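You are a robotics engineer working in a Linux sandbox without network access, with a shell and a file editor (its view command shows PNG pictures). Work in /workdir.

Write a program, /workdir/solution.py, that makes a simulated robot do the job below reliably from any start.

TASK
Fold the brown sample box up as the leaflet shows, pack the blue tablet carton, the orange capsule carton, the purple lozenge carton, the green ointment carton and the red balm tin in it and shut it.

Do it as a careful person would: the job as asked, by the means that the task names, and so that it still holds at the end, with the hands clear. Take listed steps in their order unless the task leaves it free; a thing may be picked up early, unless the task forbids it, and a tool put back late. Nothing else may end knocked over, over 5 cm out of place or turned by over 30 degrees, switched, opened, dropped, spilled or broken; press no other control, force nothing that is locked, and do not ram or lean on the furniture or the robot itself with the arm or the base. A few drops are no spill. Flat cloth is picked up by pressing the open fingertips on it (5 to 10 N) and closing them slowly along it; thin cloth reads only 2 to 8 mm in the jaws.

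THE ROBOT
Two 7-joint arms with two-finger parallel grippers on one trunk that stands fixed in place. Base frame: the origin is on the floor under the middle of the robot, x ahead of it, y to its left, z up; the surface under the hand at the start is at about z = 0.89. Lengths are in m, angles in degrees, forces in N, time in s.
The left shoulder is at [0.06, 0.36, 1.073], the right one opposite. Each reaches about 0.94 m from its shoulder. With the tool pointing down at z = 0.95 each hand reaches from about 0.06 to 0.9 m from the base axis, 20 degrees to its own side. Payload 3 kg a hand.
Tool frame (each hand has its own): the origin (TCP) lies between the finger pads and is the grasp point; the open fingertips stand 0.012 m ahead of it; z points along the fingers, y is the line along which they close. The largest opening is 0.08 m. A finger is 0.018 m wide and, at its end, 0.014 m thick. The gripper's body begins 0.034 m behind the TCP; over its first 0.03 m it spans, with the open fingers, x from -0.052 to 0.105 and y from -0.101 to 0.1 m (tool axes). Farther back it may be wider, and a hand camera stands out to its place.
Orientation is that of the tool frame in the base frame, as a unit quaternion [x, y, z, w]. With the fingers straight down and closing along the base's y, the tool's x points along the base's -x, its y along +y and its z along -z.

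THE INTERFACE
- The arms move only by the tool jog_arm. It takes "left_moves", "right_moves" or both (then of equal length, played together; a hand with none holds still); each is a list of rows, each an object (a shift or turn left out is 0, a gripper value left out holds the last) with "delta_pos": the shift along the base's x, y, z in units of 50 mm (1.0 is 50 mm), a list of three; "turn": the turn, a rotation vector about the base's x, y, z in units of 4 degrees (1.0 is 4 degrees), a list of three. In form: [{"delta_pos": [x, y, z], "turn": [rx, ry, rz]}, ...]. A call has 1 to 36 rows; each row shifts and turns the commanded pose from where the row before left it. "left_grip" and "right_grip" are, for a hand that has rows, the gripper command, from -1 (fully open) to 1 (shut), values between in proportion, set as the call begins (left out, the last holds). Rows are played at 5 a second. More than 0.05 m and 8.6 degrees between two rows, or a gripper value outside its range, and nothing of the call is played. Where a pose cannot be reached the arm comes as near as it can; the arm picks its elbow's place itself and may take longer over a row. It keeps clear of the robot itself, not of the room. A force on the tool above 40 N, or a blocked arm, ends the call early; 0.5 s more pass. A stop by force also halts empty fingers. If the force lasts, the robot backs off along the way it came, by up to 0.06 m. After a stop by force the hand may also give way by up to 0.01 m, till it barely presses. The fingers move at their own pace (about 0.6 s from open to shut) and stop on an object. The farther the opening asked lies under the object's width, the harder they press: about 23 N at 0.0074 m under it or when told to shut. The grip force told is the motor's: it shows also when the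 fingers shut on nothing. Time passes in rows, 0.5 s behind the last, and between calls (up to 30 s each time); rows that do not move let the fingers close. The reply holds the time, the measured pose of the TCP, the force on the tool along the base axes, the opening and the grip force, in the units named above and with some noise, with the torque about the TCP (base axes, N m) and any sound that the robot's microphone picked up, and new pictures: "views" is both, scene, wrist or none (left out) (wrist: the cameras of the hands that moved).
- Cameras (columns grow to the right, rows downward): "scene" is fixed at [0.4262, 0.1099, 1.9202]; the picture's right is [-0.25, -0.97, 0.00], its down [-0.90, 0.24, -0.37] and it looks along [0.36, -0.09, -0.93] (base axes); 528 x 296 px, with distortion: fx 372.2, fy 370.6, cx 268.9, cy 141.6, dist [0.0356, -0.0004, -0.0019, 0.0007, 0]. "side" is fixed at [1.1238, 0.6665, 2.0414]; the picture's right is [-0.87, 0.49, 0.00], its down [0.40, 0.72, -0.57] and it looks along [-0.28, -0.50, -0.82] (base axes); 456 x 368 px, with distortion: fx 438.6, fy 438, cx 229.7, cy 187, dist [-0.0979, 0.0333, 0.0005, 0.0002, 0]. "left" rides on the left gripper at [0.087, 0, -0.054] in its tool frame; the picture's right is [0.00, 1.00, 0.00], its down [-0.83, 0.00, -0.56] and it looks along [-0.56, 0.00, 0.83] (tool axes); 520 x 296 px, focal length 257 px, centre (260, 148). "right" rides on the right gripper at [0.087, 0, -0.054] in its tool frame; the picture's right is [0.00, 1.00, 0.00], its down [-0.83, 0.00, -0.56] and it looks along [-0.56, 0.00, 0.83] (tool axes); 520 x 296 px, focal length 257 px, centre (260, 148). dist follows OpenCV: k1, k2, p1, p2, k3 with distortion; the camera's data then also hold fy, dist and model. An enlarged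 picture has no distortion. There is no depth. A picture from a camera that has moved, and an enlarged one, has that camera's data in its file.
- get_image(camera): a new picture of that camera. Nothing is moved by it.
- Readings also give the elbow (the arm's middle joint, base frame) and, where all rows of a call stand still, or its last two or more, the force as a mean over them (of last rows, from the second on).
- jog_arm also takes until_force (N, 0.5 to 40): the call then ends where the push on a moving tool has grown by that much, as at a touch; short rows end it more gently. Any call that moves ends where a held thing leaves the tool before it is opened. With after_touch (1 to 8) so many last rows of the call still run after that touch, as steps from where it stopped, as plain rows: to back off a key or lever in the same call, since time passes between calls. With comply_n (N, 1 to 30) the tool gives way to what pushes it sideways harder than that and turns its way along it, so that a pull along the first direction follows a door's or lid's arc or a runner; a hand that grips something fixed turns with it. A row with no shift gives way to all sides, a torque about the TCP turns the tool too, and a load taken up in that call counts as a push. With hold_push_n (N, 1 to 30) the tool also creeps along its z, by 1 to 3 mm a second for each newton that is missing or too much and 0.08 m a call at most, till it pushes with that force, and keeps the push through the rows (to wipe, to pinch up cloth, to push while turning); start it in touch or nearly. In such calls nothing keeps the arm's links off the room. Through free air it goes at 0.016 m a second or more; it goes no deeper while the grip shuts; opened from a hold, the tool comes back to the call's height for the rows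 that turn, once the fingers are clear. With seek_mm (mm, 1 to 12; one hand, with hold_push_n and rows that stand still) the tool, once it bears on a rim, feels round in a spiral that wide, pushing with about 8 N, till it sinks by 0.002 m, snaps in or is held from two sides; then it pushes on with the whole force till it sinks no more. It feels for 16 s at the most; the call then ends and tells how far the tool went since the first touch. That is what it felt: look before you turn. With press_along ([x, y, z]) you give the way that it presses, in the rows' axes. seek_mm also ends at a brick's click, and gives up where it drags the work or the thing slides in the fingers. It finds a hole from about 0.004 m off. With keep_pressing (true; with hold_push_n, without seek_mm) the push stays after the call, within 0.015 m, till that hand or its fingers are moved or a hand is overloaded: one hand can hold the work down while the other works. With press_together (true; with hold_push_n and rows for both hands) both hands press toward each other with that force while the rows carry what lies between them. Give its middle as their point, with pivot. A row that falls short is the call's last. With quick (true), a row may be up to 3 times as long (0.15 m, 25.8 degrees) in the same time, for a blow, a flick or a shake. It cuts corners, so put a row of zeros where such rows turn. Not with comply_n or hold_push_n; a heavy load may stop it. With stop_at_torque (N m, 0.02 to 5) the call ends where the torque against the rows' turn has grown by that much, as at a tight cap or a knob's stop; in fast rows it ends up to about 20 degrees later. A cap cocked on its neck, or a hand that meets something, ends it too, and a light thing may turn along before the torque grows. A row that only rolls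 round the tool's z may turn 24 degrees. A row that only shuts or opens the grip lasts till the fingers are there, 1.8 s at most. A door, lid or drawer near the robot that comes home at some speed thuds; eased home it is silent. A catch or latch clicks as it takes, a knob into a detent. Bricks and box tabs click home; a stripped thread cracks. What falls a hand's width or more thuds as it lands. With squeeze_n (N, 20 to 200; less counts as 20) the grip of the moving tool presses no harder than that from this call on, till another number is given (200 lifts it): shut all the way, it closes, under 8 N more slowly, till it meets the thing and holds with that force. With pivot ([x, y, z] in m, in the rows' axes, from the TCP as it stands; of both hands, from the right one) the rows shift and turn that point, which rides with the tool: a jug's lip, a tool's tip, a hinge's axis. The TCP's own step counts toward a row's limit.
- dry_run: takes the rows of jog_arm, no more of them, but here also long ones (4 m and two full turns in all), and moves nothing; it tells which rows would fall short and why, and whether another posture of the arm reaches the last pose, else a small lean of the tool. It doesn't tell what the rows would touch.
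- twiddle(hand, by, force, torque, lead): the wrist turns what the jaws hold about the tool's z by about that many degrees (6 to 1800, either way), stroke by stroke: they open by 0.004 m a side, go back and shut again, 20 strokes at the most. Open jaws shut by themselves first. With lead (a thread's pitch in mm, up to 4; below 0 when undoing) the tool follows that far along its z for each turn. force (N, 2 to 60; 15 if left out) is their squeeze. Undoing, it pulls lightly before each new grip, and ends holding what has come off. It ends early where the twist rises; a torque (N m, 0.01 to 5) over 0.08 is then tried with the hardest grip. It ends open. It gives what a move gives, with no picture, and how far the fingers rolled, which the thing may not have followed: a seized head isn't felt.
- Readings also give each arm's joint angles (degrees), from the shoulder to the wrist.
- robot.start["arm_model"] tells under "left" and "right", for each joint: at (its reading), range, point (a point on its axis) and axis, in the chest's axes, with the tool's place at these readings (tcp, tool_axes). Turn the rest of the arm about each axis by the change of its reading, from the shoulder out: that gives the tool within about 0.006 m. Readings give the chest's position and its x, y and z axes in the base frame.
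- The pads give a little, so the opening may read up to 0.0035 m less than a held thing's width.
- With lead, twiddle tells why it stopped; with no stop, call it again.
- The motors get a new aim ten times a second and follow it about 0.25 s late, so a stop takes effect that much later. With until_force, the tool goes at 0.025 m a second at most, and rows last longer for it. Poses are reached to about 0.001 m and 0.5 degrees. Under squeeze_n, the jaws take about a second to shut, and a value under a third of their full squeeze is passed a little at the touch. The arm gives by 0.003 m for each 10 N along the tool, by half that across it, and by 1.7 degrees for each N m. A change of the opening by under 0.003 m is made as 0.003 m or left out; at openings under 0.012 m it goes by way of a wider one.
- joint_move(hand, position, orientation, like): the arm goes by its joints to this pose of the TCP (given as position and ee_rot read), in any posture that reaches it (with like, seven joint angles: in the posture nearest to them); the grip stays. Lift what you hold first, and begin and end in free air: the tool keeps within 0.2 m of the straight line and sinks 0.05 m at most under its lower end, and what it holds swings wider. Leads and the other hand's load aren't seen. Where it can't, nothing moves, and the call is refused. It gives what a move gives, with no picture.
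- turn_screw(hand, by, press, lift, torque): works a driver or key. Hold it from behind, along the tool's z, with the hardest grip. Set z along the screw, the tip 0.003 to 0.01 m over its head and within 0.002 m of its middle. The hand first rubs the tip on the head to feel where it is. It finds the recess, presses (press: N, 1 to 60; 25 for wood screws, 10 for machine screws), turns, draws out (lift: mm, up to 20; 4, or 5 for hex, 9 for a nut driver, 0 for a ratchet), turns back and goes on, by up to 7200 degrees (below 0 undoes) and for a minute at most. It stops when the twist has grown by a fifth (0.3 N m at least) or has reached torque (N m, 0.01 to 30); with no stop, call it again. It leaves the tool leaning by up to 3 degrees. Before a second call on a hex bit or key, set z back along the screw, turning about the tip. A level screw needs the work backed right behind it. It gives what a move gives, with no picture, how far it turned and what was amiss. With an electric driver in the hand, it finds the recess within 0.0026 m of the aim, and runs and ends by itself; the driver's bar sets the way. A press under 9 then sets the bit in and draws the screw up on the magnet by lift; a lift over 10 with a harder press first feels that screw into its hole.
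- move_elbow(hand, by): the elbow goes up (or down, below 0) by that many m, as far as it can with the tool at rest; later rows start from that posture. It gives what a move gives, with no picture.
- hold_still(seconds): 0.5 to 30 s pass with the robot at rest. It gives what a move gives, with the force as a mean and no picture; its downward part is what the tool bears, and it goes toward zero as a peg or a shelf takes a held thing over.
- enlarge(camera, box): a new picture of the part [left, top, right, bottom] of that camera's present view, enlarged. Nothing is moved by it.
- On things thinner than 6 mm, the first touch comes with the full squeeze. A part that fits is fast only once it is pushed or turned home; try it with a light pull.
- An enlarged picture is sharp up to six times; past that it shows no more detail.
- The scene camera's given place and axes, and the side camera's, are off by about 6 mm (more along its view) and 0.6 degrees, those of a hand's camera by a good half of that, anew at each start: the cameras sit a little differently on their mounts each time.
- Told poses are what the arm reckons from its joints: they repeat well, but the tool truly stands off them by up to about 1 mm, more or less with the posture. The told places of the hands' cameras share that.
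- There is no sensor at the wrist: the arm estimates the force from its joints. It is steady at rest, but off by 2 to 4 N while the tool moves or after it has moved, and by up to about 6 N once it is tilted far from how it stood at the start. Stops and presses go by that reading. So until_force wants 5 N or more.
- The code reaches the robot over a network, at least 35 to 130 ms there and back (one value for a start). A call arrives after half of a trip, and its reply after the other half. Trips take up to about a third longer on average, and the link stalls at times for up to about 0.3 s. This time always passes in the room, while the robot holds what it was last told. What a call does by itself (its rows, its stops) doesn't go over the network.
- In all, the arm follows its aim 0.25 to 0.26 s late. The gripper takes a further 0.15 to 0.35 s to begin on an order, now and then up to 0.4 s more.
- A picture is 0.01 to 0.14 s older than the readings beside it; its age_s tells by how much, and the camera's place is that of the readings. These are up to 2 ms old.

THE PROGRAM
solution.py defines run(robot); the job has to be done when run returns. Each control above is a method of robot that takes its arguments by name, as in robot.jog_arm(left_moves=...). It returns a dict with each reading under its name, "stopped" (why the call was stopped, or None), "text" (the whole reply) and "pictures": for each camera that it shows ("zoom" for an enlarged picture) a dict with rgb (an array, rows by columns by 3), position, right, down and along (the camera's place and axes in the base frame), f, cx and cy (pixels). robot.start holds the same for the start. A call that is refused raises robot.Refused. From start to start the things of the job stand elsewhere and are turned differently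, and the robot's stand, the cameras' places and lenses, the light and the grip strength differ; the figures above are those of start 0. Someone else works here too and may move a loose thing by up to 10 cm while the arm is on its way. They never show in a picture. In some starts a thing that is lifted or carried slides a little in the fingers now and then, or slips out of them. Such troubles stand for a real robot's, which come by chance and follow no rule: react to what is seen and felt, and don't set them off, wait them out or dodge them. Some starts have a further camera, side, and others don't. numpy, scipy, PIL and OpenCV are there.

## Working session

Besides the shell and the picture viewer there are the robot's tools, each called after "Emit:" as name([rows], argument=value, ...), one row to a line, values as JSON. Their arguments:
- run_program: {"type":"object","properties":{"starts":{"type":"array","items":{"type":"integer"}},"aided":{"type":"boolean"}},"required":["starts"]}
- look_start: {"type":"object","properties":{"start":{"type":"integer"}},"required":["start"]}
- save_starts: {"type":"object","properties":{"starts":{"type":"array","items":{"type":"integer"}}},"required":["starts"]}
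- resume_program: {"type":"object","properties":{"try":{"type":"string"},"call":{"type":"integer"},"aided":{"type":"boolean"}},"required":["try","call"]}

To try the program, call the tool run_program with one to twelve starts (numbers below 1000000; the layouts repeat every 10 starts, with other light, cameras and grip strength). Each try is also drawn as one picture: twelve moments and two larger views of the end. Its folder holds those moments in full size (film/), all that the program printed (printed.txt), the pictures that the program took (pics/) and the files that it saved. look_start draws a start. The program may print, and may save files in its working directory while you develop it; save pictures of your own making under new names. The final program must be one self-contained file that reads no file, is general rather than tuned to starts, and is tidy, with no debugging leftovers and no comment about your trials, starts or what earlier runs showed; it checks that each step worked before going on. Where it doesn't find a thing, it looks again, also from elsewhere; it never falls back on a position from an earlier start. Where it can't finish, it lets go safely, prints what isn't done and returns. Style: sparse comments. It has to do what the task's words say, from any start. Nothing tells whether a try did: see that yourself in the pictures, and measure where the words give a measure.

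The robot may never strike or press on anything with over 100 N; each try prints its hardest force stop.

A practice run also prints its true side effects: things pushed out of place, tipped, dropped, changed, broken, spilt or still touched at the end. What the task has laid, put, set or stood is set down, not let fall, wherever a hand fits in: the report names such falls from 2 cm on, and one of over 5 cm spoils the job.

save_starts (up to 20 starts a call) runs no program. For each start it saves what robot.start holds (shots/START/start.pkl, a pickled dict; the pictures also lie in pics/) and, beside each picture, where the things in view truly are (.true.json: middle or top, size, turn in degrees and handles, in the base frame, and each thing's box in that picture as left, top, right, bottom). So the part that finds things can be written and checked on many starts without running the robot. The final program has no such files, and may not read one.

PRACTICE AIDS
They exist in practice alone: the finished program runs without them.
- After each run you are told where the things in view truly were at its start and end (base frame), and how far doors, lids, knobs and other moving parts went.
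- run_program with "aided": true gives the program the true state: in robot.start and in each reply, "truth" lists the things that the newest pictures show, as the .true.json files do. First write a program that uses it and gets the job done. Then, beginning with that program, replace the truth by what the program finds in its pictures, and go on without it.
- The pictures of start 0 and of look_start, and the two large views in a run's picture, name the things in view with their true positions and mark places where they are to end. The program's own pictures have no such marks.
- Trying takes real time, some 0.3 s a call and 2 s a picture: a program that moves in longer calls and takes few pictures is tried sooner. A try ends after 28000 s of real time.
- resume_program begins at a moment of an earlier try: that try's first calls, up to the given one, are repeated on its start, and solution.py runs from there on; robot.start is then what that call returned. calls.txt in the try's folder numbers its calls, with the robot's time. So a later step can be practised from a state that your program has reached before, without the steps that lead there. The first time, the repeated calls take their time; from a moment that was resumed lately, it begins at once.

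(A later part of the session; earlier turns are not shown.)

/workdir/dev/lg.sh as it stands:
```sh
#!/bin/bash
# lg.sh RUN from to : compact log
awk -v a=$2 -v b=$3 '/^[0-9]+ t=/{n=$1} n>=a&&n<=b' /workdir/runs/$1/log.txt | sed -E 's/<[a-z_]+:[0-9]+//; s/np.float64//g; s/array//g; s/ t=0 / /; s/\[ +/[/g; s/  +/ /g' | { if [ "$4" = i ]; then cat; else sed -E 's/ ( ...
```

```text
truly, at the start (base frame, m): brown sample box middle [0.689, -0.021, 0.891], turned 12.0 degrees; blue tablet carton middle [0.602, -0.33, 0.903], turned -80.0 degrees; brown sample box inside top [0.689, -0.019, 0.893], turned 12.0 degrees; orange capsule carton middle [0.676, -0.317, 0.903], turned -80.0 degrees; purple lozenge carton middle [0.91, 0.276, 0.903], turned -166.0 degrees; green ointment carton middle [0.931, 0.194, 0.904], turned -166.0 degrees; red balm tin middle [0.749, -0.305, 0.903], turned -80.0 degrees; brown sample box left front ear middle [0.591, -0.142, 0.891], turned to -0.0 degrees (shut 90.0, open 0.0); steel sample tray middle [0.676, -0.317, 0.896], turned -80.0 degrees; brown sample box inner wall middle [0.719, -0.169, 0.891], turned to -0.0 degrees (shut 90.0, open 0.0); brown sample box wall top middle [0.714, -0.143, 0.891], turned to -0.0 degrees (shut 90.0, open 0.0); brown sample box left side middle [0.571, -0.045, 0.891], turned to 0.0 degrees (shut 90.0, open 0.0); brown sample box front wall middle [0.709, -0.116, 0.891], turned to -0.0 degrees (shut 90.0, open 0.0); brown sample box left lid wing middle [0.543, 0.147, 0.891], turned to 0.0 degrees (shut 90.0, open 0.0); brown sample box lid middle [0.651, 0.166, 0.891], turned to -0.0 degrees (shut 90.0, open 0.0); brown sample box lid flap middle [0.633, 0.252, 0.891], turned to 0.0 degrees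 (shut 90.0, open 0.0)
truly, at the end (base frame, m): brown sample box middle [0.642, -0.031, 0.891], turned 1.0 degrees; blue tablet carton middle [0.572, -0.013, 0.902], turned -93.0 degrees; brown sample box inside top [0.642, -0.029, 0.893], turned 1.0 degrees; orange capsule carton middle [0.625, -0.008, 0.902], turned 104.0 degrees; purple lozenge carton middle [0.685, 0.0, 0.902], turned -5.0 degrees; green ointment carton middle [0.614, -0.065, 0.903], turned -177.0 degrees; red balm tin middle [0.689, -0.043, 0.902], turned -174.0 degrees; brown sample box lid flap middle [0.64, 0.128, 1.051], turned to 60.2 degrees (shut 90.0, open 0.0); brown sample box wall top middle [0.643, -0.102, 0.939], turned to 90.1 degrees (shut 90.0, open 0.0); brown sample box front wall middle [0.643, -0.105, 0.915], turned to 89.4 degrees (shut 90.0, open 0.0); brown sample box inner wall middle [0.643, -0.098, 0.915], turned to 89.0 degrees (shut 90.0, open 0.0); brown sample box left front ear middle [0.575, -0.102, 0.915], turned to 89.6 degrees (shut 90.0, open 0.0); brown sample box lid middle [0.641, 0.114, 0.972], turned to 47.3 degrees (shut 90.0, open 0.0); steel sample tray middle [0.676, -0.317, 0.896], turned -80.0 degrees; brown sample box left lid wing middle [0.549, 0.097, 0.982], turned to 91.8 degrees (shut 90.0, open 0.0); brown sample box right lid wing middle [0.732, 0.099, 0.982], turned to 92.0 degrees (shut 90.0, open 0.0)
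truly, parts that move: brown sample box left front ear turns from 90 (shut) to 0 (open) degrees: -0 at the start, -6.7 to 144.1 on the way, 89.6 at the end; brown sample box inner wall turns from 90 (shut) to 0 (open) degrees: -0 at the start, -0 to 108 on the way, 89 at the end; brown sample box wall top turns from 90 (shut) to 0 (open) degrees: -0 at the start, -0.3 to 97.5 on the way, 90.1 at the end; brown sample box left side turns from 90 (shut) to 0 (open) degrees: 0 at the start, 0 to 139.1 on the way, 89.3 at the end; brown sample box front wall turns from 90 (shut) to 0 (open) degrees: -0 at the start, -0.1 to 90.4 on the way, 89.4 at the end; brown sample box left lid wing turns from 90 (shut) to 0 (open) degrees: 0 at the start, 0 to 154 on the way, 91.8 at the end; brown sample box lid turns from 90 (shut) to 0 (open) degrees: -0 at the start, -0.2 to 89 on the way, 47.3 at the end; brown sample box lid flap turns from 90 (shut) to 0 (open) degrees: 0 at the start, 0 to 108.1 on the way, 60.2 at the end
Trying again: stopped in row 8 (left hand): the held thing left the tool; the commanded pose is now the measured one
Trying again: forced
Trying again: forced
Trying again: forced
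Trying again: the purple lozenge carton is not between the fingers
Trying again: the purple lozenge carton is not between the fingers
Trying again: the purple lozenge carton is not between the fingers
Trying again: the purple lozenge carton is not between the fingers
Trying again: forced
Trying again: something is in the way of the green ointment carton
Trying again: forced
Trying again: stopped in row 1 (right hand): the held thing left the tool; the commanded pose is now the measured one
Trying again: stopped in row 34 (left hand): the force on the tool passed its limit at 43 N (the readings are from after the stop); the commanded pose is now the measured one
Trying again: stopped in row 33 (left hand): the force on the tool passed its limit at 42 N (the readings are from after the stop); the commanded pose is now the measured one
Trying again: stopped in row 30 (left hand): the force on the tool passed its limit at 42 N (the readings are from after the stop); the commanded pose is now the measured one
Trying again: stopped in row 30 (left hand): the force on the tool passed its limit at 45 N (the readings are from after the stop); the commanded pose is now the measured one
Stopped: it did not work in 4 tries. Not done: shutting the lid.

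start 63: the program ran to its end; ended at 2028 s after 915 calls; force stops 5, the hardest at 45 N; side effects: none; picture: runs/053_start63/film.png
truly, at the start (base frame, m): brown sample box middle [0.645, -0.008, 0.891], turned -19.0 degrees; blue tablet carton middle [0.614, -0.298, 0.903], turned -106.0 degrees; brown sample box inside top [0.646, -0.006, 0.893], turned -19.0 degrees; orange capsule carton middle [0.686, -0.318, 0.903], turned -106.0 degrees; purple lozenge carton middle [0.925, 0.255, 0.903], turned -158.0 degrees; green ointment carton middle [0.957, 0.176, 0.904], turned -158.0 degrees; red balm tin middle [0.759, -0.338, 0.903], turned -106.0 degrees; brown sample box left lid wing middle [0.603, 0.211, 0.891], turned to 0.0 degrees (shut 90.0, open 0.0); brown sample box left back ear middle [0.563, 0.123, 0.891], turned to 0.0 degrees (shut 90.0, open 0.0); brown sample box back wall middle [0.677, 0.085, 0.891], turned to -0.0 degrees (shut 90.0, open 0.0); brown sample box lid middle [0.706, 0.173, 0.891], turned to -0.0 degrees (shut 90.0, open 0.0); brown sample box left side middle [0.531, 0.031, 0.891], turned to 0.0 degrees (shut 90.0, open 0.0); brown sample box lid flap middle [0.735, 0.256, 0.891], turned to 0.0 degrees (shut 90.0, open 0.0); brown sample box inner wall middle [0.597, -0.151, 0.891], turned to -0.0 degrees (shut 90.0, open 0.0); brown sample box wall top middle [0.605, -0.126, 0.891], turned to -0.0 degrees (shut 90.0, open 0.0); brown sample box right lid wing middle [0.811, 0.14, 0.891], turned to 0.0 degrees (shut 90.0, open 0.0)
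truly, at the end (base frame, m): brown sample box middle [0.63, -0.003, 0.891], turned -2.0 degrees; blue tablet carton middle [0.567, 0.029, 0.902], turned 87.0 degrees; brown sample box inside top [0.63, -0.001, 0.893], turned -2.0 degrees; orange capsule carton middle [0.61, 0.03, 0.902], turned -93.0 degrees; purple lozenge carton middle [0.677, 0.037, 0.902], turned 0.0 degrees; green ointment carton middle [0.601, -0.035, 0.903], turned 179.0 degrees; red balm tin middle [0.674, -0.008, 0.902], turned -117.0 degrees; brown sample box wall top middle [0.627, -0.074, 0.939], turned to 88.3 degrees (shut 90.0, open 0.0); brown sample box front wall middle [0.627, -0.077, 0.915], turned to 89.4 degrees (shut 90.0, open 0.0); brown sample box inner wall middle [0.628, -0.07, 0.916], turned to 90.8 degrees (shut 90.0, open 0.0); brown sample box right front ear middle [0.695, -0.076, 0.915], turned to 89.6 degrees (shut 90.0, open 0.0); brown sample box left front ear middle [0.56, -0.071, 0.915], turned to 89.6 degrees (shut 90.0, open 0.0); brown sample box lid flap middle [0.631, 0.052, 1.073], turned to 44.6 degrees (shut 90.0, open 0.0); steel sample tray middle [0.686, -0.318, 0.896], turned -106.0 degrees; brown sample box lid middle [0.632, 0.084, 0.996], turned to 51.5 degrees (shut 90.0, open 0.0); brown sample box right side middle [0.726, -0.006, 0.915], turned to 89.1 degrees (shut 90.0, open 0.0)
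truly, parts that move: brown sample box left lid wing turns from 90 (shut) to 0 (open) degrees: 0 at the start, 0 to 155 on the way, 90.5 at the end; brown sample box left back ear turns from 90 (shut) to 0 (open) degrees: 0 at the start, -9.4 to 143.1 on the way, 86.4 at the end; brown sample box back wall turns from 90 (shut) to 0 (open) degrees: -0 at the start, -1.2 to 90.6 on the way, 63.7 at the end; brown sample box lid turns from 90 (shut) to 0 (open) degrees: -0 at the start, -0.2 to 85.8 on the way, 51.5 at the end; brown sample box left side turns from 90 (shut) to 0 (open) degrees: 0 at the start, 0 to 140.5 on the way, 89.1 at the end; brown sample box lid flap turns from 90 (shut) to 0 (open) degrees: 0 at the start, 0 to 94.3 on the way, 44.6 at the end; brown sample box inner wall turns from 90 (shut) to 0 (open) degrees: -0 at the start, -0 to 106.8 on the way, 90.8 at the end; brown sample box wall top turns from 90 (shut) to 0 (open) degrees: -0 at the start, -0.3 to 98.6 on the way, 88.3 at the end
Trying again: the purple lozenge carton is not between the fingers
Trying again: the purple lozenge carton is not where it seems to be
Trying again: stopped in row 1 (right hand): the force on the tool passed its limit at 40 N (the readings are from after the stop); the commanded pose is now the measured one
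Trying again: stopped in row 2 (right hand): the force on the tool passed its limit at 40 N (the readings are from after the stop); the commanded pose is now the measured one
Trying again: forced
Trying again: forced
Trying again: forced
Trying again: forced
Trying again: forced
Trying again: forced
Trying again: forced
Trying again: FORCED lid with flap outside
Trying again: stopped in row 33 (left hand): the force on the tool passed its limit at 44 N (the readings are from after the stop); the commanded pose is now the measured one
Trying again: stopped in row 33 (left hand): the force on the tool passed its limit at 43 N (the readings are from after the stop); the commanded pose is now the measured one
Trying again: stopped in row 33 (left hand): the force on the tool passed its limit at 45 N (the readings are from after the stop); the commanded pose is now the measured one
Stopped: it did not work in 4 tries. Not done: shutting the lid.

start 64: the program ran to its end; ended at 190 s after 111 calls; force stops 0; side effects: none; picture: runs/053_start64/film.png
truly, at the start (base frame, m): brown sample box middle [0.714, -0.026, 0.891], turned 11.0 degrees; blue tablet carton middle [0.614, -0.344, 0.903], turned -86.0 degrees; brown sample box inside top [0.714, -0.025, 0.893], turned 11.0 degrees; orange capsule carton middle [0.689, -0.34, 0.903], turned -86.0 degrees; purple lozenge carton middle [0.937, 0.291, 0.903], turned -156.0 degrees; green ointment carton middle [0.971, 0.213, 0.904], turned -156.0 degrees; red balm tin middle [0.764, -0.335, 0.903], turned -86.0 degrees; steel sample tray middle [0.689, -0.34, 0.896], turned -86.0 degrees; brown sample box left front ear middle [0.614, -0.147, 0.891], turned to -0.0 degrees (shut 90.0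, open 0.0); brown sample box lid flap middle [0.662, 0.247, 0.891], turned to 0.0 degrees (shut 90.0, open 0.0); brown sample box lid middle [0.679, 0.161, 0.891], turned to -0.0 degrees (shut 90.0, open 0.0); brown sample box left lid wing middle [0.57, 0.143, 0.891], turned to 0.0 degrees (shut 90.0, open 0.0); brown sample box back wall middle [0.696, 0.07, 0.891], turned to -0.0 degrees (shut 90.0, open 0.0); brown sample box right lid wing middle [0.786, 0.184, 0.891], turned to 0.0 degrees (shut 90.0, open 0.0); brown sample box left back ear middle [0.578, 0.047, 0.891], turned to 0.0 degrees (shut 90.0, open 0.0); brown sample box left side middle [0.596, -0.049, 0.891], turned to 0.0 degrees (shut 90.0, open 0.0)
truly, at the end (base frame, m): brown sample box middle [0.714, -0.026, 0.891], turned 11.0 degrees; blue tablet carton middle [0.614, -0.344, 0.903], turned -86.0 degrees; brown sample box inside top [0.714, -0.025, 0.893], turned 11.0 degrees; orange capsule carton middle [0.689, -0.34, 0.903], turned -86.0 degrees; purple lozenge carton middle [0.802, 0.539, 0.899], turned 179.0 degrees; green ointment carton middle [0.693, 0.439, 0.9], turned 180.0 degrees; red balm tin middle [0.764, -0.335, 0.903], turned -86.0 degrees; brown sample box lid flap middle [0.662, 0.247, 0.891], turned to 0.0 degrees (shut 90.0, open 0.0); brown sample box left front ear middle [0.614, -0.147, 0.891], turned to -0.0 degrees (shut 90.0, open 0.0); steel sample tray middle [0.689, -0.34, 0.896], turned -86.0 degrees; brown sample box inner wall middle [0.742, -0.175, 0.891], turned to -0.0 degrees (shut 90.0, open 0.0); brown sample box wall top middle [0.737, -0.149, 0.891], turned to -0.0 degrees (shut 90.0, open 0.0); brown sample box front wall middle [0.732, -0.122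, 0.891], turned to -0.0 degrees (shut 90.0, open 0.0); brown sample box lid middle [0.679, 0.161, 0.891], turned to -0.0 degrees (shut 90.0, open 0.0); brown sample box left lid wing middle [0.57, 0.143, 0.891], turned to 0.0 degrees (shut 90.0, open 0.0); brown sample box right lid wing middle [0.786, 0.184, 0.891], turned to 0.0 degrees (shut 90.0, open 0.0)
truly, parts that move: brown sample box left front ear turns from 90 (shut) to 0 (open) degrees: -0 at the start, -0 to -0 on the way, -0 at the end; brown sample box lid flap turns from 90 (shut) to 0 (open) degrees: 0 at the start, 0 to 0 on the way, 0 at the end; brown sample box lid turns from 90 (shut) to 0 (open) degrees: -0 at the start, -0 to -0 on the way, -0 at the end; brown sample box left lid wing turns from 90 (shut) to 0 (open) degrees: 0 at the start, 0 to 0 on the way, 0 at the end; brown sample box back wall turns from 90 (shut) to 0 (open) degrees: -0 at the start, -0 to -0 on the way, -0 at the end; brown sample box right lid wing turns from 90 (shut) to 0 (open) degrees: 0 at the start, 0 to 0 on the way, 0 at the end; brown sample box left back ear turns from 90 (shut) to 0 (open) degrees: 0 at the start, 0 to 0 on the way, 0 at the end; brown sample box left side turns from 90 (shut) to 0 (open) degrees: 0 at the start, 0 to 0 on the way, 0 at the end
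Trying again: the purple lozenge carton is not between the fingers
Trying again: the purple lozenge carton is not where it seems to be
Trying again: the box is out of reach
Trying again: the box is out of reach
Trying again: the box is out of reach
Trying again: the box is out of reach
Stopped: it did not work in 4 tries. Not done: the side walls, the ears, the front wall, the back wall, the lid's flap and wings, packing, shutting the lid.

start 65: the program ran to its end; ended at 2483 s after 1082 calls; force stops 2, the hardest at 44 N; side effects: none; picture: runs/053_start65/film.png
truly, at the start (base frame, m): brown sample box middle [0.671, -0.022, 0.891], turned 12.0 degrees; blue tablet carton middle [0.62, -0.293, 0.903], turned -108.0 degrees; brown sample box inside top [0.67, -0.02, 0.893], turned 12.0 degrees; orange capsule carton middle [0.691, -0.316, 0.903], turned -108.0 degrees; purple lozenge carton middle [0.917, 0.295, 0.903], turned -171.0 degrees; green ointment carton middle [0.929, 0.211, 0.904], turned -171.0 degrees; red balm tin middle [0.763, -0.339, 0.903], turned -108.0 degrees; brown sample box left lid wing middle [0.524, 0.146, 0.891], turned to 0.0 degrees (shut 90.0, open 0.0); brown sample box left back ear middle [0.534, 0.049, 0.891], turned to 0.0 degrees (shut 90.0, open 0.0); brown sample box lid flap middle [0.615, 0.251, 0.891], turned to 0.0 degrees (shut 90.0, open 0.0); brown sample box lid middle [0.633, 0.165, 0.891], turned to -0.0 degrees (shut 90.0, open 0.0); brown sample box back wall middle [0.651, 0.074, 0.891], turned to -0.0 degrees (shut 90.0, open 0.0); brown sample box left front ear middle [0.573, -0.144, 0.891], turned to -0.0 degrees (shut 90.0, open 0.0); brown sample box left side middle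 [0.553, -0.046, 0.891], turned to 0.0 degrees (shut 90.0, open 0.0); steel sample tray middle [0.691, -0.316, 0.896], turned -108.0 degrees; brown sample box right lid wing middle [0.74, 0.19, 0.891], turned to 0.0 degrees (shut 90.0, open 0.0)
truly, at the end (base frame, m): brown sample box middle [0.64, -0.023, 0.891], turned -2.0 degrees; blue tablet carton middle [0.574, 0.006, 0.902], turned -95.0 degrees; brown sample box inside top [0.64, -0.021, 0.893], turned -2.0 degrees; orange capsule carton middle [0.78, -0.115, 0.899], turned 90.0 degrees; purple lozenge carton middle [0.688, 0.019, 0.902], turned 180.0 degrees; green ointment carton middle [0.609, -0.053, 0.903], turned 179.0 degrees; red balm tin middle [0.686, -0.027, 0.902], turned 119.0 degrees; brown sample box lid flap middle [0.644, 0.12, 1.058], turned to 55.9 degrees (shut 90.0, open 0.0); brown sample box wall top middle [0.638, -0.094, 0.939], turned to 88.0 degrees (shut 90.0, open 0.0); brown sample box front wall middle [0.638, -0.097, 0.915], turned to 89.4 degrees (shut 90.0, open 0.0); brown sample box inner wall middle [0.638, -0.09, 0.916], turned to 91.1 degrees (shut 90.0, open 0.0); brown sample box left front ear middle [0.57, -0.092, 0.915], turned to 89.6 degrees (shut 90.0, open 0.0); brown sample box right front ear middle [0.705, -0.096, 0.915], turned to 89.6 degrees (shut 90.0, open 0.0); brown sample box lid middle [0.643, 0.113, 0.977], turned to 49.7 degrees (shut 90.0, open 0.0); steel sample tray middle [0.691, -0.316, 0.896], turned -108.0 degrees; brown sample box left lid wing middle [0.552, 0.1, 0.985], turned to 92.3 degrees (shut 90.0, open 0.0)
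truly, parts that move: brown sample box left lid wing turns from 90 (shut) to 0 (open) degrees: 0 at the start, 0 to 154.6 on the way, 92.3 at the end; brown sample box left back ear turns from 90 (shut) to 0 (open) degrees: 0 at the start, -6.8 to 142.1 on the way, 84.4 at the end; brown sample box lid flap turns from 90 (shut) to 0 (open) degrees: 0 at the start, 0 to 95.6 on the way, 55.9 at the end; brown sample box lid turns from 90 (shut) to 0 (open) degrees: -0 at the start, -0.1 to 94.7 on the way, 49.7 at the end; brown sample box back wall turns from 90 (shut) to 0 (open) degrees: -0 at the start, -1.3 to 41.7 on the way, 31.1 at the end; brown sample box left front ear turns from 90 (shut) to 0 (open) degrees: -0 at the start, -6.7 to 144.3 on the way, 89.6 at the end; brown sample box left side turns from 90 (shut) to 0 (open) degrees: 0 at the start, 0 to 139.2 on the way, 89.4 at the end; brown sample box right lid wing turns from 90 (shut) to 0 (open) degrees: 0 at the start, 0 to 155.1 on the way, 92.5 at the end
Trying again: stopped in row 1 (right hand): the force on the tool passed its limit at 40 N (the readings are from after the stop); the commanded pose is now the measured one
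Trying again: forced
Trying again: the orange capsule carton is not between the fingers
Trying again: forced
Trying again: forced
Trying again: forced
Trying again: the purple lozenge carton is not between the fingers
Trying again: forced
Trying again: the box is not where it was
Trying again: forced
Trying again: the green ointment carton is not between the fingers
Trying again: the green ointment carton is not between the fingers
Trying again: forced
Trying again: forced
Trying again: stopped in row 5 (right hand): the held thing left the tool; the commanded pose is now the measured one
Trying again: stopped in row 4 (right hand): the held thing left the tool; the commanded pose is now the measured one
Trying again: stopped in row 5 (right hand): the held thing left the tool; the commanded pose is now the measured one
Trying again: forced
Trying again: something is in the way of the orange capsule carton
GAVE UP orange capsule carton False False
Trying again: the box is not where it was
Trying again: the box is not where it was
Trying again: the box is not where it was
Trying again: stopped in row 34 (left hand): the force on the tool passed its limit at 44 N (the readings are from after the stop); the commanded pose is now the measured one
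Stopped: it did not work in 4 tries. Not done: shutting the lid.

start 66: the program ran to its end; ended at 2398 s after 1025 calls; force stops 1, the hardest at 40 N; side effects: green ointment carton was let fall 3 cm into its place; picture: runs/053_start66/film.png
truly, at the start (base frame, m): brown sample box middle [0.678, 0.004, 0.891], turned 18.0 degrees; blue tablet carton middle [0.608, -0.305, 0.903], turned -108.0 degrees; brown sample box inside top [0.678, 0.006, 0.893], turned 18.0 degrees; orange capsule carton middle [0.679, -0.329, 0.903], turned -108.0 degrees; purple lozenge carton middle [0.937, 0.244, 0.903], turned 171.0 degrees; green ointment carton middle [0.924, 0.16, 0.904], turned 171.0 degrees; red balm tin middle [0.75, -0.353, 0.903], turned -108.0 degrees; steel sample tray middle [0.679, -0.329, 0.896], turned -108.0 degrees; brown sample box left lid wing middle [0.515, 0.155, 0.891], turned to 0.0 degrees (shut 90.0, open 0.0); brown sample box left back ear middle [0.535, 0.061, 0.891], turned to 0.0 degrees (shut 90.0, open 0.0); brown sample box lid middle [0.621, 0.186, 0.891], turned to -0.0 degrees (shut 90.0, open 0.0); brown sample box back wall middle [0.649, 0.098, 0.891], turned to -0.0 degrees (shut 90.0, open 0.0); brown sample box left side middle [0.564, -0.032, 0.891], turned to 0.0 degrees (shut 90.0, open 0.0); brown sample box lid flap middle [0.595, 0.27, 0.891], turned to 0.0 degrees (shut 90.0, open 0.0); brown sample box left front ear middle [0.594, -0.127, 0.891], turned to -0.0 degrees (shut 90.0, open 0.0); brown sample box right lid wing middle [0.725, 0.222, 0.891], turned to 0.0 degrees (shut 90.0, open 0.0)
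truly, at the end (base frame, m): brown sample box middle [0.625, 0.027, 0.891], turned -2.0 degrees; blue tablet carton middle [0.563, 0.058, 0.902], turned -92.0 degrees; brown sample box inside top [0.625, 0.029, 0.893], turned -2.0 degrees; orange capsule carton middle [0.608, 0.057, 0.902], turned -91.0 degrees; purple lozenge carton middle [0.672, 0.071, 0.902], turned 179.0 degrees; green ointment carton middle [0.671, -0.009, 0.903], turned 177.0 degrees; red balm tin middle [0.78, -0.113, 0.899], turned -38.0 degrees; brown sample box wall top middle [0.623, -0.044, 0.939], turned to 87.3 degrees (shut 90.0, open 0.0); brown sample box lid flap middle [0.624, -0.035, 0.938], turned to 91.3 degrees (shut 90.0, open 0.0); brown sample box front wall middle [0.623, -0.047, 0.915], turned to 89.4 degrees (shut 90.0, open 0.0); brown sample box inner wall middle [0.623, -0.04, 0.916], turned to 91.8 degrees (shut 90.0, open 0.0); brown sample box right front ear middle [0.691, -0.046, 0.916], turned to 89.6 degrees (shut 90.0, open 0.0); brown sample box left front ear middle [0.556, -0.042, 0.915], turned to 89.6 degrees (shut 90.0, open 0.0); brown sample box lid middle [0.626, 0.035, 0.948], turned to 85.4 degrees (shut 90.0, open 0.0); steel sample tray middle [0.679, -0.329, 0.896], turned -108.0 degrees; brown sample box right lid wing middle [0.717, 0.027, 0.931], turned to 90.1 degrees (shut 90.0, open 0.0)
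truly, parts that move: brown sample box left lid wing turns from 90 (shut) to 0 (open) degrees: 0 at the start, 0 to 154.4 on the way, 91.1 at the end; brown sample box left back ear turns from 90 (shut) to 0 (open) degrees: 0 at the start, -7.8 to 142.6 on the way, 89.3 at the end; brown sample box lid turns from 90 (shut) to 0 (open) degrees: -0 at the start, -0.2 to 85.4 on the way, 85.4 at the end; brown sample box back wall turns from 90 (shut) to 0 (open) degrees: -0 at the start, -2.1 to 90.5 on the way, 86.6 at the end; brown sample box left side turns from 90 (shut) to 0 (open) degrees: 0 at the start, 0 to 139.7 on the way, 89.3 at the end; brown sample box lid flap turns from 90 (shut) to 0 (open) degrees: 0 at the start, 0 to 118.1 on the way, 91.3 at the end; brown sample box left front ear turns from 90 (shut) to 0 (open) degrees: -0 at the start, -7.5 to 144.5 on the way, 89.6 at the end; brown sample box right lid wing turns from 90 (shut) to 0 (open) degrees: 0 at the start, 0 to 153.2 on the way, 90.1 at the end
Trying again: stopped in row 1 (left hand): the force on the tool passed its limit at 40 N (the readings are from after the stop); the commanded pose is now the measured one
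Trying again: forced
Trying again: forced
Trying again: forced
Trying again: forced
Trying again: the green ointment carton is not between the fingers
Trying again: the green ointment carton is not between the fingers
Trying again: the green ointment carton is not between the fingers
Trying again: the green ointment carton is not between the fingers
Trying again: the green ointment carton is not between the fingers
Trying again: the green ointment carton is not between the fingers
GAVE UP green ointment carton False True
Trying again: forced
Trying again: the red balm tin is not between the fingers
Trying again: forced
Trying again: something is in the way of the red balm tin
Trying again: the red balm tin is not where it seems to be
Trying again: something is in the way of the red balm tin
Trying again: something is in the way of the red balm tin
GAVE UP red balm tin False False
Trying again: the green ointment carton is not between the fingers
Trying again: the green ointment carton is not between the fingers
GAVE UP green ointment carton False True
Trying again: the red balm tin is not where it seems to be
Trying again: something is in the way of the red balm tin
GAVE UP red balm tin False False
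Trying again: FORCED abort of the lid
The box is folded, packed and shut.

start 67: the program ran to its end; ended at 1839 s after 808 calls; force stops 4, the hardest at 48 N; side effects: sb balm was dropped, not set down; red balm tin was let fall 6 cm into its place; picture: runs/053_start67/film.png
truly, at the start (base frame, m): brown sample box middle [0.67, -0.039, 0.891], turned -13.0 degrees; blue tablet carton middle [0.643, -0.346, 0.903], turned -79.0 degrees; brown sample box inside top [0.671, -0.038, 0.893], turned -13.0 degrees; orange capsule carton middle [0.716, -0.332, 0.903], turned -79.0 degrees; purple lozenge carton middle [0.979, 0.236, 0.903], turned 159.0 degrees; green ointment carton middle [0.948, 0.157, 0.904], turned 159.0 degrees; red balm tin middle [0.79, -0.318, 0.903], turned -79.0 degrees; brown sample box left back ear middle [0.576, 0.083, 0.891], turned to 0.0 degrees (shut 90.0, open 0.0); brown sample box left lid wing middle [0.608, 0.174, 0.891], turned to 0.0 degrees (shut 90.0, open 0.0); brown sample box left side middle [0.554, -0.012, 0.891], turned to 0.0 degrees (shut 90.0, open 0.0); brown sample box back wall middle [0.693, 0.056, 0.891], turned to -0.0 degrees (shut 90.0, open 0.0); brown sample box lid middle [0.714, 0.146, 0.891], turned to -0.0 degrees (shut 90.0, open 0.0); brown sample box lid flap middle [0.735, 0.231, 0.891], turned to 0.0 degrees (shut 90.0, open 0.0); brown sample box inner wall middle [0.636, -0.186, 0.891], turned to -0.0 degrees (shut 90.0, open 0.0); steel sample tray middle [0.716, -0.332, 0.896], turned -79.0 degrees; brown sample box wall top middle [0.642, -0.161, 0.891], turned to -0.0 degrees (shut 90.0, open 0.0)
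truly, at the end (base frame, m): brown sample box middle [0.62, -0.026, 0.891], turned -4.0 degrees; blue tablet carton middle [0.555, 0.003, 0.902], turned 81.0 degrees; brown sample box inside top [0.62, -0.025, 0.893], turned -4.0 degrees; orange capsule carton middle [0.604, 0.008, 0.902], turned -95.0 degrees; purple lozenge carton middle [0.669, 0.006, 0.902], turned -4.0 degrees; green ointment carton middle [0.587, -0.055, 0.903], turned 176.0 degrees; red balm tin middle [0.667, -0.039, 0.902], turned 81.0 degrees; brown sample box wall top middle [0.615, -0.097, 0.938], turned to 91.8 degrees (shut 90.0, open 0.0); brown sample box lid flap middle [0.629, 0.104, 1.061], turned to 59.8 degrees (shut 90.0, open 0.0); brown sample box front wall middle [0.615, -0.101, 0.915], turned to 89.4 degrees (shut 90.0, open 0.0); brown sample box inner wall middle [0.616, -0.093, 0.915], turned to 87.3 degrees (shut 90.0, open 0.0); brown sample box right front ear middle [0.683, -0.102, 0.915], turned to 89.6 degrees (shut 90.0, open 0.0); brown sample box left front ear middle [0.548, -0.093, 0.915], turned to 89.6 degrees (shut 90.0, open 0.0); brown sample box lid middle [0.629, 0.104, 0.981], turned to 49.8 degrees (shut 90.0, open 0.0); brown sample box left lid wing middle [0.537, 0.093, 0.988], turned to 91.5 degrees (shut 90.0, open 0.0); brown sample box right lid wing middle [0.719, 0.081, 0.988], turned to 91.1 degrees (shut 90.0, open 0.0)
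truly, parts that move: brown sample box left back ear turns from 90 (shut) to 0 (open) degrees: 0 at the start, -9.7 to 143.2 on the way, 85 at the end; brown sample box left lid wing turns from 90 (shut) to 0 (open) degrees: 0 at the start, 0 to 153.5 on the way, 91.5 at the end; brown sample box left side turns from 90 (shut) to 0 (open) degrees: 0 at the start, 0 to 140.6 on the way, 89.5 at the end; brown sample box back wall turns from 90 (shut) to 0 (open) degrees: -0 at the start, -1.3 to 46.7 on the way, 46.3 at the end; brown sample box lid turns from 90 (shut) to 0 (open) degrees: -0 at the start, -0.2 to 91.9 on the way, 49.8 at the end; brown sample box lid flap turns from 90 (shut) to 0 (open) degrees: 0 at the start, 0 to 106.7 on the way, 59.8 at the end; brown sample box inner wall turns from 90 (shut) to 0 (open) degrees: -0 at the start, -0 to 109.1 on the way, 87.3 at the end; brown sample box wall top turns from 90 (shut) to 0 (open) degrees: -0 at the start, -0.3 to 98.3 on the way, 91.8 at the end
Trying again: forced
Trying again: forced
Trying again: forced
Trying again: forced
Trying again: forced
Trying again: forced
Trying again: stopped in row 35 (left hand): the force on the tool passed its limit at 48 N (the readings are from after the stop); the commanded pose is now the measured one
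Trying again: stopped in row 31 (left hand): the force on the tool passed its limit at 43 N (the readings are from after the stop); the commanded pose is now the measured one
Trying again: stopped in row 31 (left hand): the force on the tool passed its limit at 43 N (the readings are from after the stop); the commanded pose is now the measured one
Trying again: stopped in row 30 (left hand): the force on the tool passed its limit at 42 N (the readings are from after the stop); the commanded pose is now the measured one
Stopped: it did not work in 4 tries. Not done: shutting the lid.

start 68: the program ran to its end; ended at 1869 s after 835 calls; force stops 4, the hardest at 47 N; side effects: sb balm was dropped, not set down; red balm tin was let fall 6 cm into its place; picture: runs/053_start68/film.png
truly, at the start (base frame, m): brown sample box middle [0.654, -0.016, 0.891], turned 1.0 degrees; blue tablet carton middle [0.626, -0.308, 0.903], turned -94.0 degrees; brown sample box inside top [0.654, -0.014, 0.893], turned 1.0 degrees; orange capsule carton middle [0.701, -0.312, 0.903], turned -94.0 degrees; purple lozenge carton middle [0.971, 0.203, 0.903], turned 171.0 degrees; green ointment carton middle [0.957, 0.119, 0.904], turned 171.0 degrees; red balm tin middle [0.776, -0.317, 0.903], turned -94.0 degrees; brown sample box lid flap middle [0.647, 0.262, 0.891], turned to 0.0 degrees (shut 90.0, open 0.0); brown sample box lid middle [0.649, 0.174, 0.891], turned to -0.0 degrees (shut 90.0, open 0.0); brown sample box right lid wing middle [0.759, 0.18, 0.891], turned to 0.0 degrees (shut 90.0, open 0.0); brown sample box left lid wing middle [0.539, 0.175, 0.891], turned to 0.0 degrees (shut 90.0, open 0.0); brown sample box back wall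 middle [0.651, 0.082, 0.891], turned to -0.0 degrees (shut 90.0, open 0.0); brown sample box right back ear middle [0.771, 0.084, 0.891], turned to 0.0 degrees (shut 90.0, open 0.0); brown sample box left back ear middle [0.531, 0.078, 0.891], turned to 0.0 degrees (shut 90.0, open 0.0); steel sample tray middle [0.701, -0.312, 0.896], turned -94.0 degrees; brown sample box inner wall middle [0.657, -0.167, 0.891], turned to -0.0 degrees (shut 90.0, open 0.0)
truly, at the end (base frame, m): brown sample box middle [0.623, 0.006, 0.891], turned -2.0 degrees; blue tablet carton middle [0.561, 0.037, 0.902], turned 86.0 degrees; brown sample box inside top [0.623, 0.008, 0.893], turned -2.0 degrees; orange capsule carton middle [0.606, 0.038, 0.902], turned 88.0 degrees; purple lozenge carton middle [0.669, 0.045, 0.902], turned 178.0 degrees; green ointment carton middle [0.595, -0.028, 0.903], turned 178.0 degrees; red balm tin middle [0.672, -0.005, 0.902], turned 91.0 degrees; brown sample box wall top middle [0.62, -0.065, 0.939], turned to 87.1 degrees (shut 90.0, open 0.0); brown sample box front wall middle [0.62, -0.068, 0.915], turned to 89.4 degrees (shut 90.0, open 0.0); brown sample box inner wall middle [0.62, -0.061, 0.916], turned to 92.0 degrees (shut 90.0, open 0.0); brown sample box right front ear middle [0.688, -0.068, 0.915], turned to 89.6 degrees (shut 90.0, open 0.0); brown sample box left front ear middle [0.553, -0.062, 0.915], turned to 89.6 degrees (shut 90.0, open 0.0); brown sample box lid flap middle [0.625, 0.061, 1.073], turned to 45.1 degrees (shut 90.0, open 0.0); brown sample box lid middle [0.626, 0.093, 0.996], turned to 51.3 degrees (shut 90.0, open 0.0); steel sample tray middle [0.701, -0.312, 0.896], turned -94.0 degrees; brown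 sample box right side middle [0.72, 0.002, 0.915], turned to 89.1 degrees (shut 90.0, open 0.0)
truly, parts that move: brown sample box lid flap turns from 90 (shut) to 0 (open) degrees: 0 at the start, 0 to 95.2 on the way, 45.1 at the end; brown sample box lid turns from 90 (shut) to 0 (open) degrees: -0 at the start, -0.2 to 85.6 on the way, 51.3 at the end; brown sample box right lid wing turns from 90 (shut) to 0 (open) degrees: 0 at the start, 0 to 155.5 on the way, 88.3 at the end; brown sample box left lid wing turns from 90 (shut) to 0 (open) degrees: 0 at the start, 0 to 153.3 on the way, 89.8 at the end; brown sample box back wall turns from 90 (shut) to 0 (open) degrees: -0 at the start, -1.4 to 90.6 on the way, 64.3 at the end; brown sample box right back ear turns from 90 (shut) to 0 (open) degrees: 0 at the start, -6.3 to 143.5 on the way, 86.4 at the end; brown sample box left back ear turns from 90 (shut) to 0 (open) degrees: 0 at the start, -4.8 to 142.7 on the way, 89.6 at the end; brown sample box inner wall turns from 90 (shut) to 0 (open) degrees: -0 at the start, -0 to 108.9 on the way, 92 at the end
Trying again: stopped in row 1 (left hand): the force on the tool passed its limit at 40 N (the readings are from after the stop); the commanded pose is now the measured one
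Trying again: the blue tablet carton is not between the fingers
Trying again: forced
Trying again: forced
Trying again: forced
Trying again: forced
Trying again: forced
Trying again: forced
Trying again: FORCED lid with flap outside
Trying again: stopped in row 33 (left hand): the force on the tool passed its limit at 41 N (the readings are from after the stop); the commanded pose is now the measured one
Trying again: stopped in row 33 (left hand): the force on the tool passed its limit at 44 N (the readings are from after the stop); the commanded pose is now the measured one
Trying again: stopped in row 33 (left hand): the force on the tool passed its limit at 47 N (the readings are from after the stop); the commanded pose is now the measured one
Stopped: it did not work in 4 tries. Not done: shutting the lid.

start 69: the program ran to its end; ended at 1849 s after 808 calls; force stops 1, the hardest at 40 N; side effects: none; picture: runs/053_start69/film.png
truly, at the start (base frame, m): brown sample box middle [0.676, 0.005, 0.891], turned 7.0 degrees; blue tablet carton middle [0.674, -0.302, 0.903], turned -89.0 degrees; brown sample box inside top [0.676, 0.007, 0.893], turned 7.0 degrees; orange capsule carton middle [0.749, -0.3, 0.903], turned -89.0 degrees; purple lozenge carton middle [0.95, 0.219, 0.903], turned -179.0 degrees; green ointment carton middle [0.951, 0.134, 0.904], turned -179.0 degrees; red balm tin middle [0.824, -0.299, 0.903], turned -89.0 degrees; brown sample box lid middle [0.654, 0.194, 0.891], turned to -0.0 degrees (shut 90.0, open 0.0); brown sample box lid flap middle [0.643, 0.281, 0.891], turned to 0.0 degrees (shut 90.0, open 0.0); brown sample box right lid wing middle [0.762, 0.21, 0.891], turned to 0.0 degrees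 (shut 90.0, open 0.0); brown sample box back wall middle [0.665, 0.102, 0.891], turned to -0.0 degrees (shut 90.0, open 0.0); brown sample box left lid wing middle [0.544, 0.184, 0.891], turned to 0.0 degrees (shut 90.0, open 0.0); brown sample box right back ear middle [0.784, 0.116, 0.891], turned to 0.0 degrees (shut 90.0, open 0.0); brown sample box left back ear middle [0.546, 0.087, 0.891], turned to 0.0 degrees (shut 90.0, open 0.0); steel sample tray middle [0.749, -0.3, 0.896], turned -89.0 degrees; brown sample box inner wall middle [0.694, -0.145, 0.891], turned to -0.0 degrees (shut 90.0, open 0.0)
truly, at the end (base frame, m): brown sample box middle [0.636, 0.025, 0.891], turned 6.0 degrees; blue tablet carton middle [0.57, 0.048, 0.902], turned 97.0 degrees; brown sample box inside top [0.636, 0.027, 0.893], turned 6.0 degrees; orange capsule carton middle [0.613, 0.054, 0.902], turned 95.0 degrees; purple lozenge carton middle [0.673, 0.076, 0.902], turned -173.0 degrees; green ointment carton middle [0.61, -0.014, 0.903], turned -174.0 degrees; red balm tin middle [0.681, 0.025, 0.902], turned 94.0 degrees; brown sample box lid flap middle [0.61, 0.258, 1.006], turned to 52.7 degrees (shut 90.0, open 0.0); brown sample box wall top middle [0.644, -0.045, 0.939], turned to 87.3 degrees (shut 90.0, open 0.0); brown sample box lid middle [0.617, 0.199, 0.95], turned to 4.1 degrees (shut 90.0, open 0.0); brown sample box left lid wing middle [0.527, 0.182, 0.967], turned to 91.8 degrees (shut 90.0, open 0.0); brown sample box right lid wing middle [0.709, 0.202, 0.967], turned to 90.7 degrees (shut 90.0, open 0.0); brown sample box front wall middle [0.644, -0.049, 0.915], turned to 89.4 degrees (shut 90.0, open 0.0); brown sample box inner wall middle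 [0.643, -0.041, 0.916], turned to 91.8 degrees (shut 90.0, open 0.0); brown sample box right front ear middle [0.711, -0.038, 0.916], turned to 89.6 degrees (shut 90.0, open 0.0); brown sample box left front ear middle [0.576, -0.053, 0.915], turned to 89.6 degrees (shut 90.0, open 0.0)
truly, parts that move: brown sample box lid turns from 90 (shut) to 0 (open) degrees: -0 at the start, -0.2 to 27.9 on the way, 4.1 at the end; brown sample box lid flap turns from 90 (shut) to 0 (open) degrees: 0 at the start, 0 to 95.3 on the way, 52.7 at the end; brown sample box right lid wing turns from 90 (shut) to 0 (open) degrees: 0 at the start, 0 to 152.4 on the way, 90.7 at the end; brown sample box back wall turns from 90 (shut) to 0 (open) degrees: -0 at the start, -1.3 to 40.1 on the way, 31.9 at the end; brown sample box left lid wing turns from 90 (shut) to 0 (open) degrees: 0 at the start, 0 to 154.2 on the way, 91.8 at the end; brown sample box right back ear turns from 90 (shut) to 0 (open) degrees: 0 at the start, -5.5 to 143.9 on the way, 85.3 at the end; brown sample box left back ear turns from 90 (shut) to 0 (open) degrees: 0 at the start, -7.6 to 142.3 on the way, 84.5 at the end; brown sample box inner wall turns from 90 (shut) to 0 (open) degrees: -0 at the start, -0 to 104.8 on the way, 91.8 at the end
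Trying again: stopped in row 2 (right hand): the force on the tool passed its limit at 40 N (the readings are from after the stop); the commanded pose is now the measured one
Trying again: forced
Trying again: forced
Trying again: forced
Trying again: the purple lozenge carton is not between the fingers
Trying again: forced
Trying again: forced
Trying again: forced
Trying again: the box is not where it was
Trying again: the box is not where it was
Trying again: the box is not where it was
Trying again: the box is not where it was
Stopped: it did not work in 4 tries. Not done: shutting the lid.
```

```bash
cd /workdir; grep -n "push_lid_up\|press_lid_back" runs/053_start69/log.txt | awk '{print $1}' | sed -n '1p;$p'; grep "^LOOK" runs/053_start69/log.txt | cut -c1-230 | sed 's/array//g;s/np.float64//g'| sed -n 8,18p; n=$(grep "push_lid_up" runs/053_start69/log.txt | head -1 | cut -d' ' -f1); dev/lg.sh 053_start69 $((n-2)) $((n+50)) x 200
```

```text
256:211
438:367
LOOK [0.6207 0.0398] 1.1 true at (([-1.7,  0.3]), (-0.1)) front=86 top=90 inner=90 ns=87 nfe=85 nbe=87 fs=89 ffe=86 fbe=87
LOOK [ 0.6247 -0.0807] -0.0 true at (([-0.7,  0.7]), (0.0)) front=87 top=90 inner=90 ns=88 nfe=85 nbe=88 fs=90 ffe=86 fbe=87
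LOOK [ 0.6242 -0.0791] 0.2 true at (([-1.2, -0.9]), (-0.2)) front=86 top=90 inner=90 back=33 lid=10 ns=89 nfe=86 nbe=89 fs=90 ffe=86 fbe=88
LOOK [ 0.623  -0.0789] 0.5 true at (([-1. , -0.1]), (-0.5)) front=87 top=90 inner=90 back=5 lid=4 ns=89 nfe=86 nbe=91 fs=89 ffe=86 fbe=88
LOOK [ 0.6219 -0.0802] 0.7 true at (([0.1, 0.2]), (-0.7)) front=86 top=90 inner=90 back=7 lid=3 flap=56 ns=90 nfe=86 nbe=92 fs=89 ffe=86 fbe=89
LOOK [ 0.623  -0.0796] 0.4 true at (([-0.1, -0.4]), (-0.4)) front=86 top=90 inner=90 back=7 lid=3 flap=56 ns=90 nw=10 nfe=86 nbe=93 fs=89 ffe=86 fbe=90
LOOK [ 0.6237 -0.0818] 0.2 true at (([-1.7,  0.8]), (-0.2)) front=86 top=90 inner=90 back=8 lid=4 flap=56 ns=87 nw=89 nfe=86 nbe=94 fs=90 ffe=86 fbe=90
LOOK [ 0.6226 -0.0829] 0.3 true at (([-1.6,  0.9]), (-0.3)) front=85 top=90 inner=90 back=7 lid=5 flap=56 ns=87 nw=89 nfe=84 nbe=95 fs=89 fw=91 ffe=86 fbe=90
LOOK [0.6205 0.041 ] 0.1 true at (([-1.5,  0. ]), (-0.1)) front=85 top=90 inner=90 back=39 lid=8 flap=54 ns=88 nw=91 nfe=85 nbe=95 fs=90 fw=91 ffe=85 fbe=90
LOOK [0.62   0.0405] 0.0 true at (([-1. ,  0.5]), (-0.0)) front=85 top=90 inner=90 back=39 lid=9 flap=54 ns=89 nw=91 nfe=85 nbe=95 fs=89 fw=90 ffe=85 fbe=91
LOOK [0.6209 0.0407] 0.1 true at (([-1.9,  0.4]), (-0.1)) front=86 top=90 inner=90 back=39 lid=9 flap=54 ns=88 nw=90 nfe=84 nbe=95 fs=90 fw=91 ffe=86 fbe=91
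209 confirm:762 PIC right ns=90 fs=89 nfe=90 ffe=90 nbe=84 front=89 top=89 inner=90 BOX [-0.7 0.7] 0
 overhang n=131 beyond=0.00 on=1.00
210 confirm:762 PIC left ns=90 fs=89 nfe=90 ffe=90 nbe=84 front=89 top=89 inner=90 BOX [-0.7 0.7] 0
 overhang n=140 beyond=0.00 on=1.00
211 t=474 hold_wall:1124 | R [-45. -70.2 25. ] F[-1 -2 1] o35.8 g0
212 t=476 pinch:889 | R [-45.1 -70.2 24.6] F[-1 -2 1] o9.1 g45
213 t=477 push_lid_up:1143 | R [-45. -72.6 24.7] F[-1 0 0] o9.1 g44
214 t=479 push_lid_up:1144 | L [-45.1 292.7 9.6] F[1 3 -2] o0.0 g35
215 t=480 push_lid_up:1145 | L [-45. 294.2 38.7] F[2 3 -3] o0.0 g35 | R [-45.2 -70.6 25. ] F[-2 -3 -2] o9.3 g45
216 t=481 push_lid_up:1146 | R [-45.4 -70.5 24.5] F[-2 -5 8] o9.3 g45
217 t=487 push_lid_up:1147 | L [-44.7 53.5 200.6] F[1 2 -1] o0.0 g34
218 t=489 _w:1580 | L [-44.9 53.7 200.8] F[1 2 -1] o0.0 g35 | R [-45.5 -70.1 24.1] F[-1 -4 8] o9.3 g45
219 t=492 push_lid_up:1149 | L [-45.2 237.9 122.3] F[1 1 -2] o0.0 g34
220 t=494 push_lid_up:1151 | L [-44.4 308.2 121.7] F[2 1 -3] o0.0 g35
221 t=496 push_lid_up:1152 | L [-74.9 474.3 218.8] F[1 1 -2] o0.0 g35
222 t=498 push_lid_up:1153 | R [-45.4 -70. 24.3] F[-1 -2 -2] o9.1 g45
223 t=498 push_lid_up:1155 | R [-45.7 -70.6 24.5] F[-1 -2 -2] o9.1 g45
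224 t=500 release:893 | R [-45.7 -70.6 24.5] F[-1 -2 -2] o30.2 g0
225 t=501 release:894 | R [-45.5 -70.1 84.4] F[0 -2 -2] o30.2 g0
226 t=507 look:734 | L [0.2 312.6 224.7] F[2 1 -2] o80.0 g0 | R [0.1 -186.9 223.1] F[-1 -1 1] o79.8 g0
227 look:734 PIC left nfe=90 ffe=90 front=89 top=89 inner=90 lid=11 flap=1 BOX [-2. 0.] 0
228 look:734 PIC right nfe=90 ffe=90 front=89 top=89 inner=90 lid=11 flap=1 BOX [-2. 0.] 0
 settle 0.91
LOOK [0.6242 -0.0791] 0.2 true at (([-1.2, -0.9]), (-0.2)) front=86 top=90 inner=90 back=33 lid=10 ns=89 nfe=86 nbe=89 fs=90 ffe=86 fbe=88
229 t=513 approach:767 | L [-0.6 152.4 113.8] F[0 2 -2] o70.1 g0 | R [-44.3 -70.9 70.5] F[-1 0 2] o36.5 g0
230 confirm:762 PIC right ns=90 nfe=90 front=89 top=89 inner=90 lid=11 flap=1 BOX [-1.2 -0.9] -0
 overhang n=131 beyond=0.00 on=1.00
231 confirm:762 PIC left ns=90 nfe=90 front=89 top=89 inner=90 lid=11 flap=1 BOX [-1.2 -0.9] -0
 overhang n=138 beyond=0.00 on=1.00
232 t=515 hold_wall:1124 | R [-44.9 -70.7 24.7] F[-1 -1 1] o36.5 g0
233 t=516 pinch:889 | R [-45.2 -70.7 24.9] F[-1 -1 1] o9.1 g45
234 t=517 press_lid_back:1166 | R [-45.4 -70.4 24.7] F[-5 -1 14] o9.1 g45
235 t=520 press_lid_back:1167 | L [1. 167.4 2.8] F[-3 3 8] o69.9 g0
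236 t=533 _w:1580 | L [1. 167.2 2.8] F[-3 3 8] o69.9 g0 | R [-45.5 -70.6 24.4] F[0 -1 12] o9.1 g45
237 t=535 press_lid_back:1170 | L [0.6 166.3 73.2] F[0 0 -1] o70.1 g0
238 t=536 press_lid_back:1171 | R [-45.4 -70.6 25.5] F[-1 -1 0] o9.1 g45
239 t=538 release:893 | R [-45.4 -70.5 25.5] F[-1 -1 -1] o30.2 g0
240 t=539 release:894 | R [-45.4 -70.6 85.3] F[1 0 -2] o30.2 g0
241 t=544 look:734 | L [0.4 312.3 223.5] F[1 1 -3] o80.0 g0 | R [-0. -188.5 223.9] F[-1 -1 0] o79.8 g0
242 look:734 PIC left nfe=90 ffe=90 front=89 top=88 inner=91 lid=4 flap=1 BOX [-2.2 0.1] -0
243 look:734 PIC right nfe=90 ffe=90 front=89 top=88 inner=91 lid=4 flap=1 BOX [-2.2 0.1] -0
 settle 0.94
LOOK [0.623 -0.0789] 0.5 true at (([-1. , -0.1]), (-0.5)) front=87 top=90 inner=90 back=5 lid=4 ns=89 nfe=86 nbe=91 fs=89 ffe=86 fbe=88
244 t=553 approach:767 | L [38. 270.6 109.2] F[0 1 0] o80.0 g0 | R [-46.7 115.3 115.8] F[0 -2 0] o69.8 g0
245 t=556 approach:767 | L [44.4 262.8 87.6] F[-1 0 -1] o80.0 g0 | R [-58.9 193.7 47. ] F[-1 -2 0] o69.8 g0
246 confirm:762 PIC left ns=90 fs=89 nbe=84 fbe=86 back=4 lid=4 flap=1 BOX [-1. -0.1] -0
 overhang n=137 beyond=0.00 on=0.97
247 confirm:762 PIC right ns=90 fs=89 nbe=84 fbe=86 back=4 lid=4 flap=1 BOX [-1. -0.1] -0
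 overhang n=53 beyond=0.00 on=1.00
248 t=557 press:865 | R [-59.9 194.8 13.9] F[0 -2 0] o69.8 g0
249 t=559 press:867 | R [-59.9 195.1 9.5] F[-1 -3 20] o69.8 g0
250 t=560 press:869 | R [-61.2 197. 9. ] F[0 -3 23] o69.8 g0
251 t=561 hold:882 | L [45.2 263.3 32.6] F[-1 1 -1] o80.0 g0
252 t=562 press:865 | L [44.9 262.8 8.5] F[0 1 0] o80.0 g0
253 t=563 press:867 | L [44.6 262.7 1.4] F[-5 0 14] o79.8 g0
254 t=564 press:869 | L [44.5 262.7 1.3] F[-5 0 21] o79.8 g0
255 t=565 fold_panel:951 | L [44.5 261.2 1.6] F[-5 6 21] o73.0 g14
256 t=566 fold_panel:952 | L [44.7 262.1 1.4] F[-5 6 22] o71.0 g15
257 t=568 fold_panel:959 | L [44.6 261.5 9. ] F[-4 10 19] o68.3 g17
258 t=569 fold_panel:960 | L [44.5 257.9 15.5] F[-1 0 0] o64.2 g0
259 t=570 fold_panel:961 | L [44.7 261.6 16.1] F[0 1 0] o80.0 g0
260 t=572 fold_panel:966 | L [45.1 264.4 2.5] F[-1 0 0] o80.0 g0
261 t=574 fold_panel:967 | L [44.7 250.6 21.7] F[-1 7 -3] o80.0 g0
```

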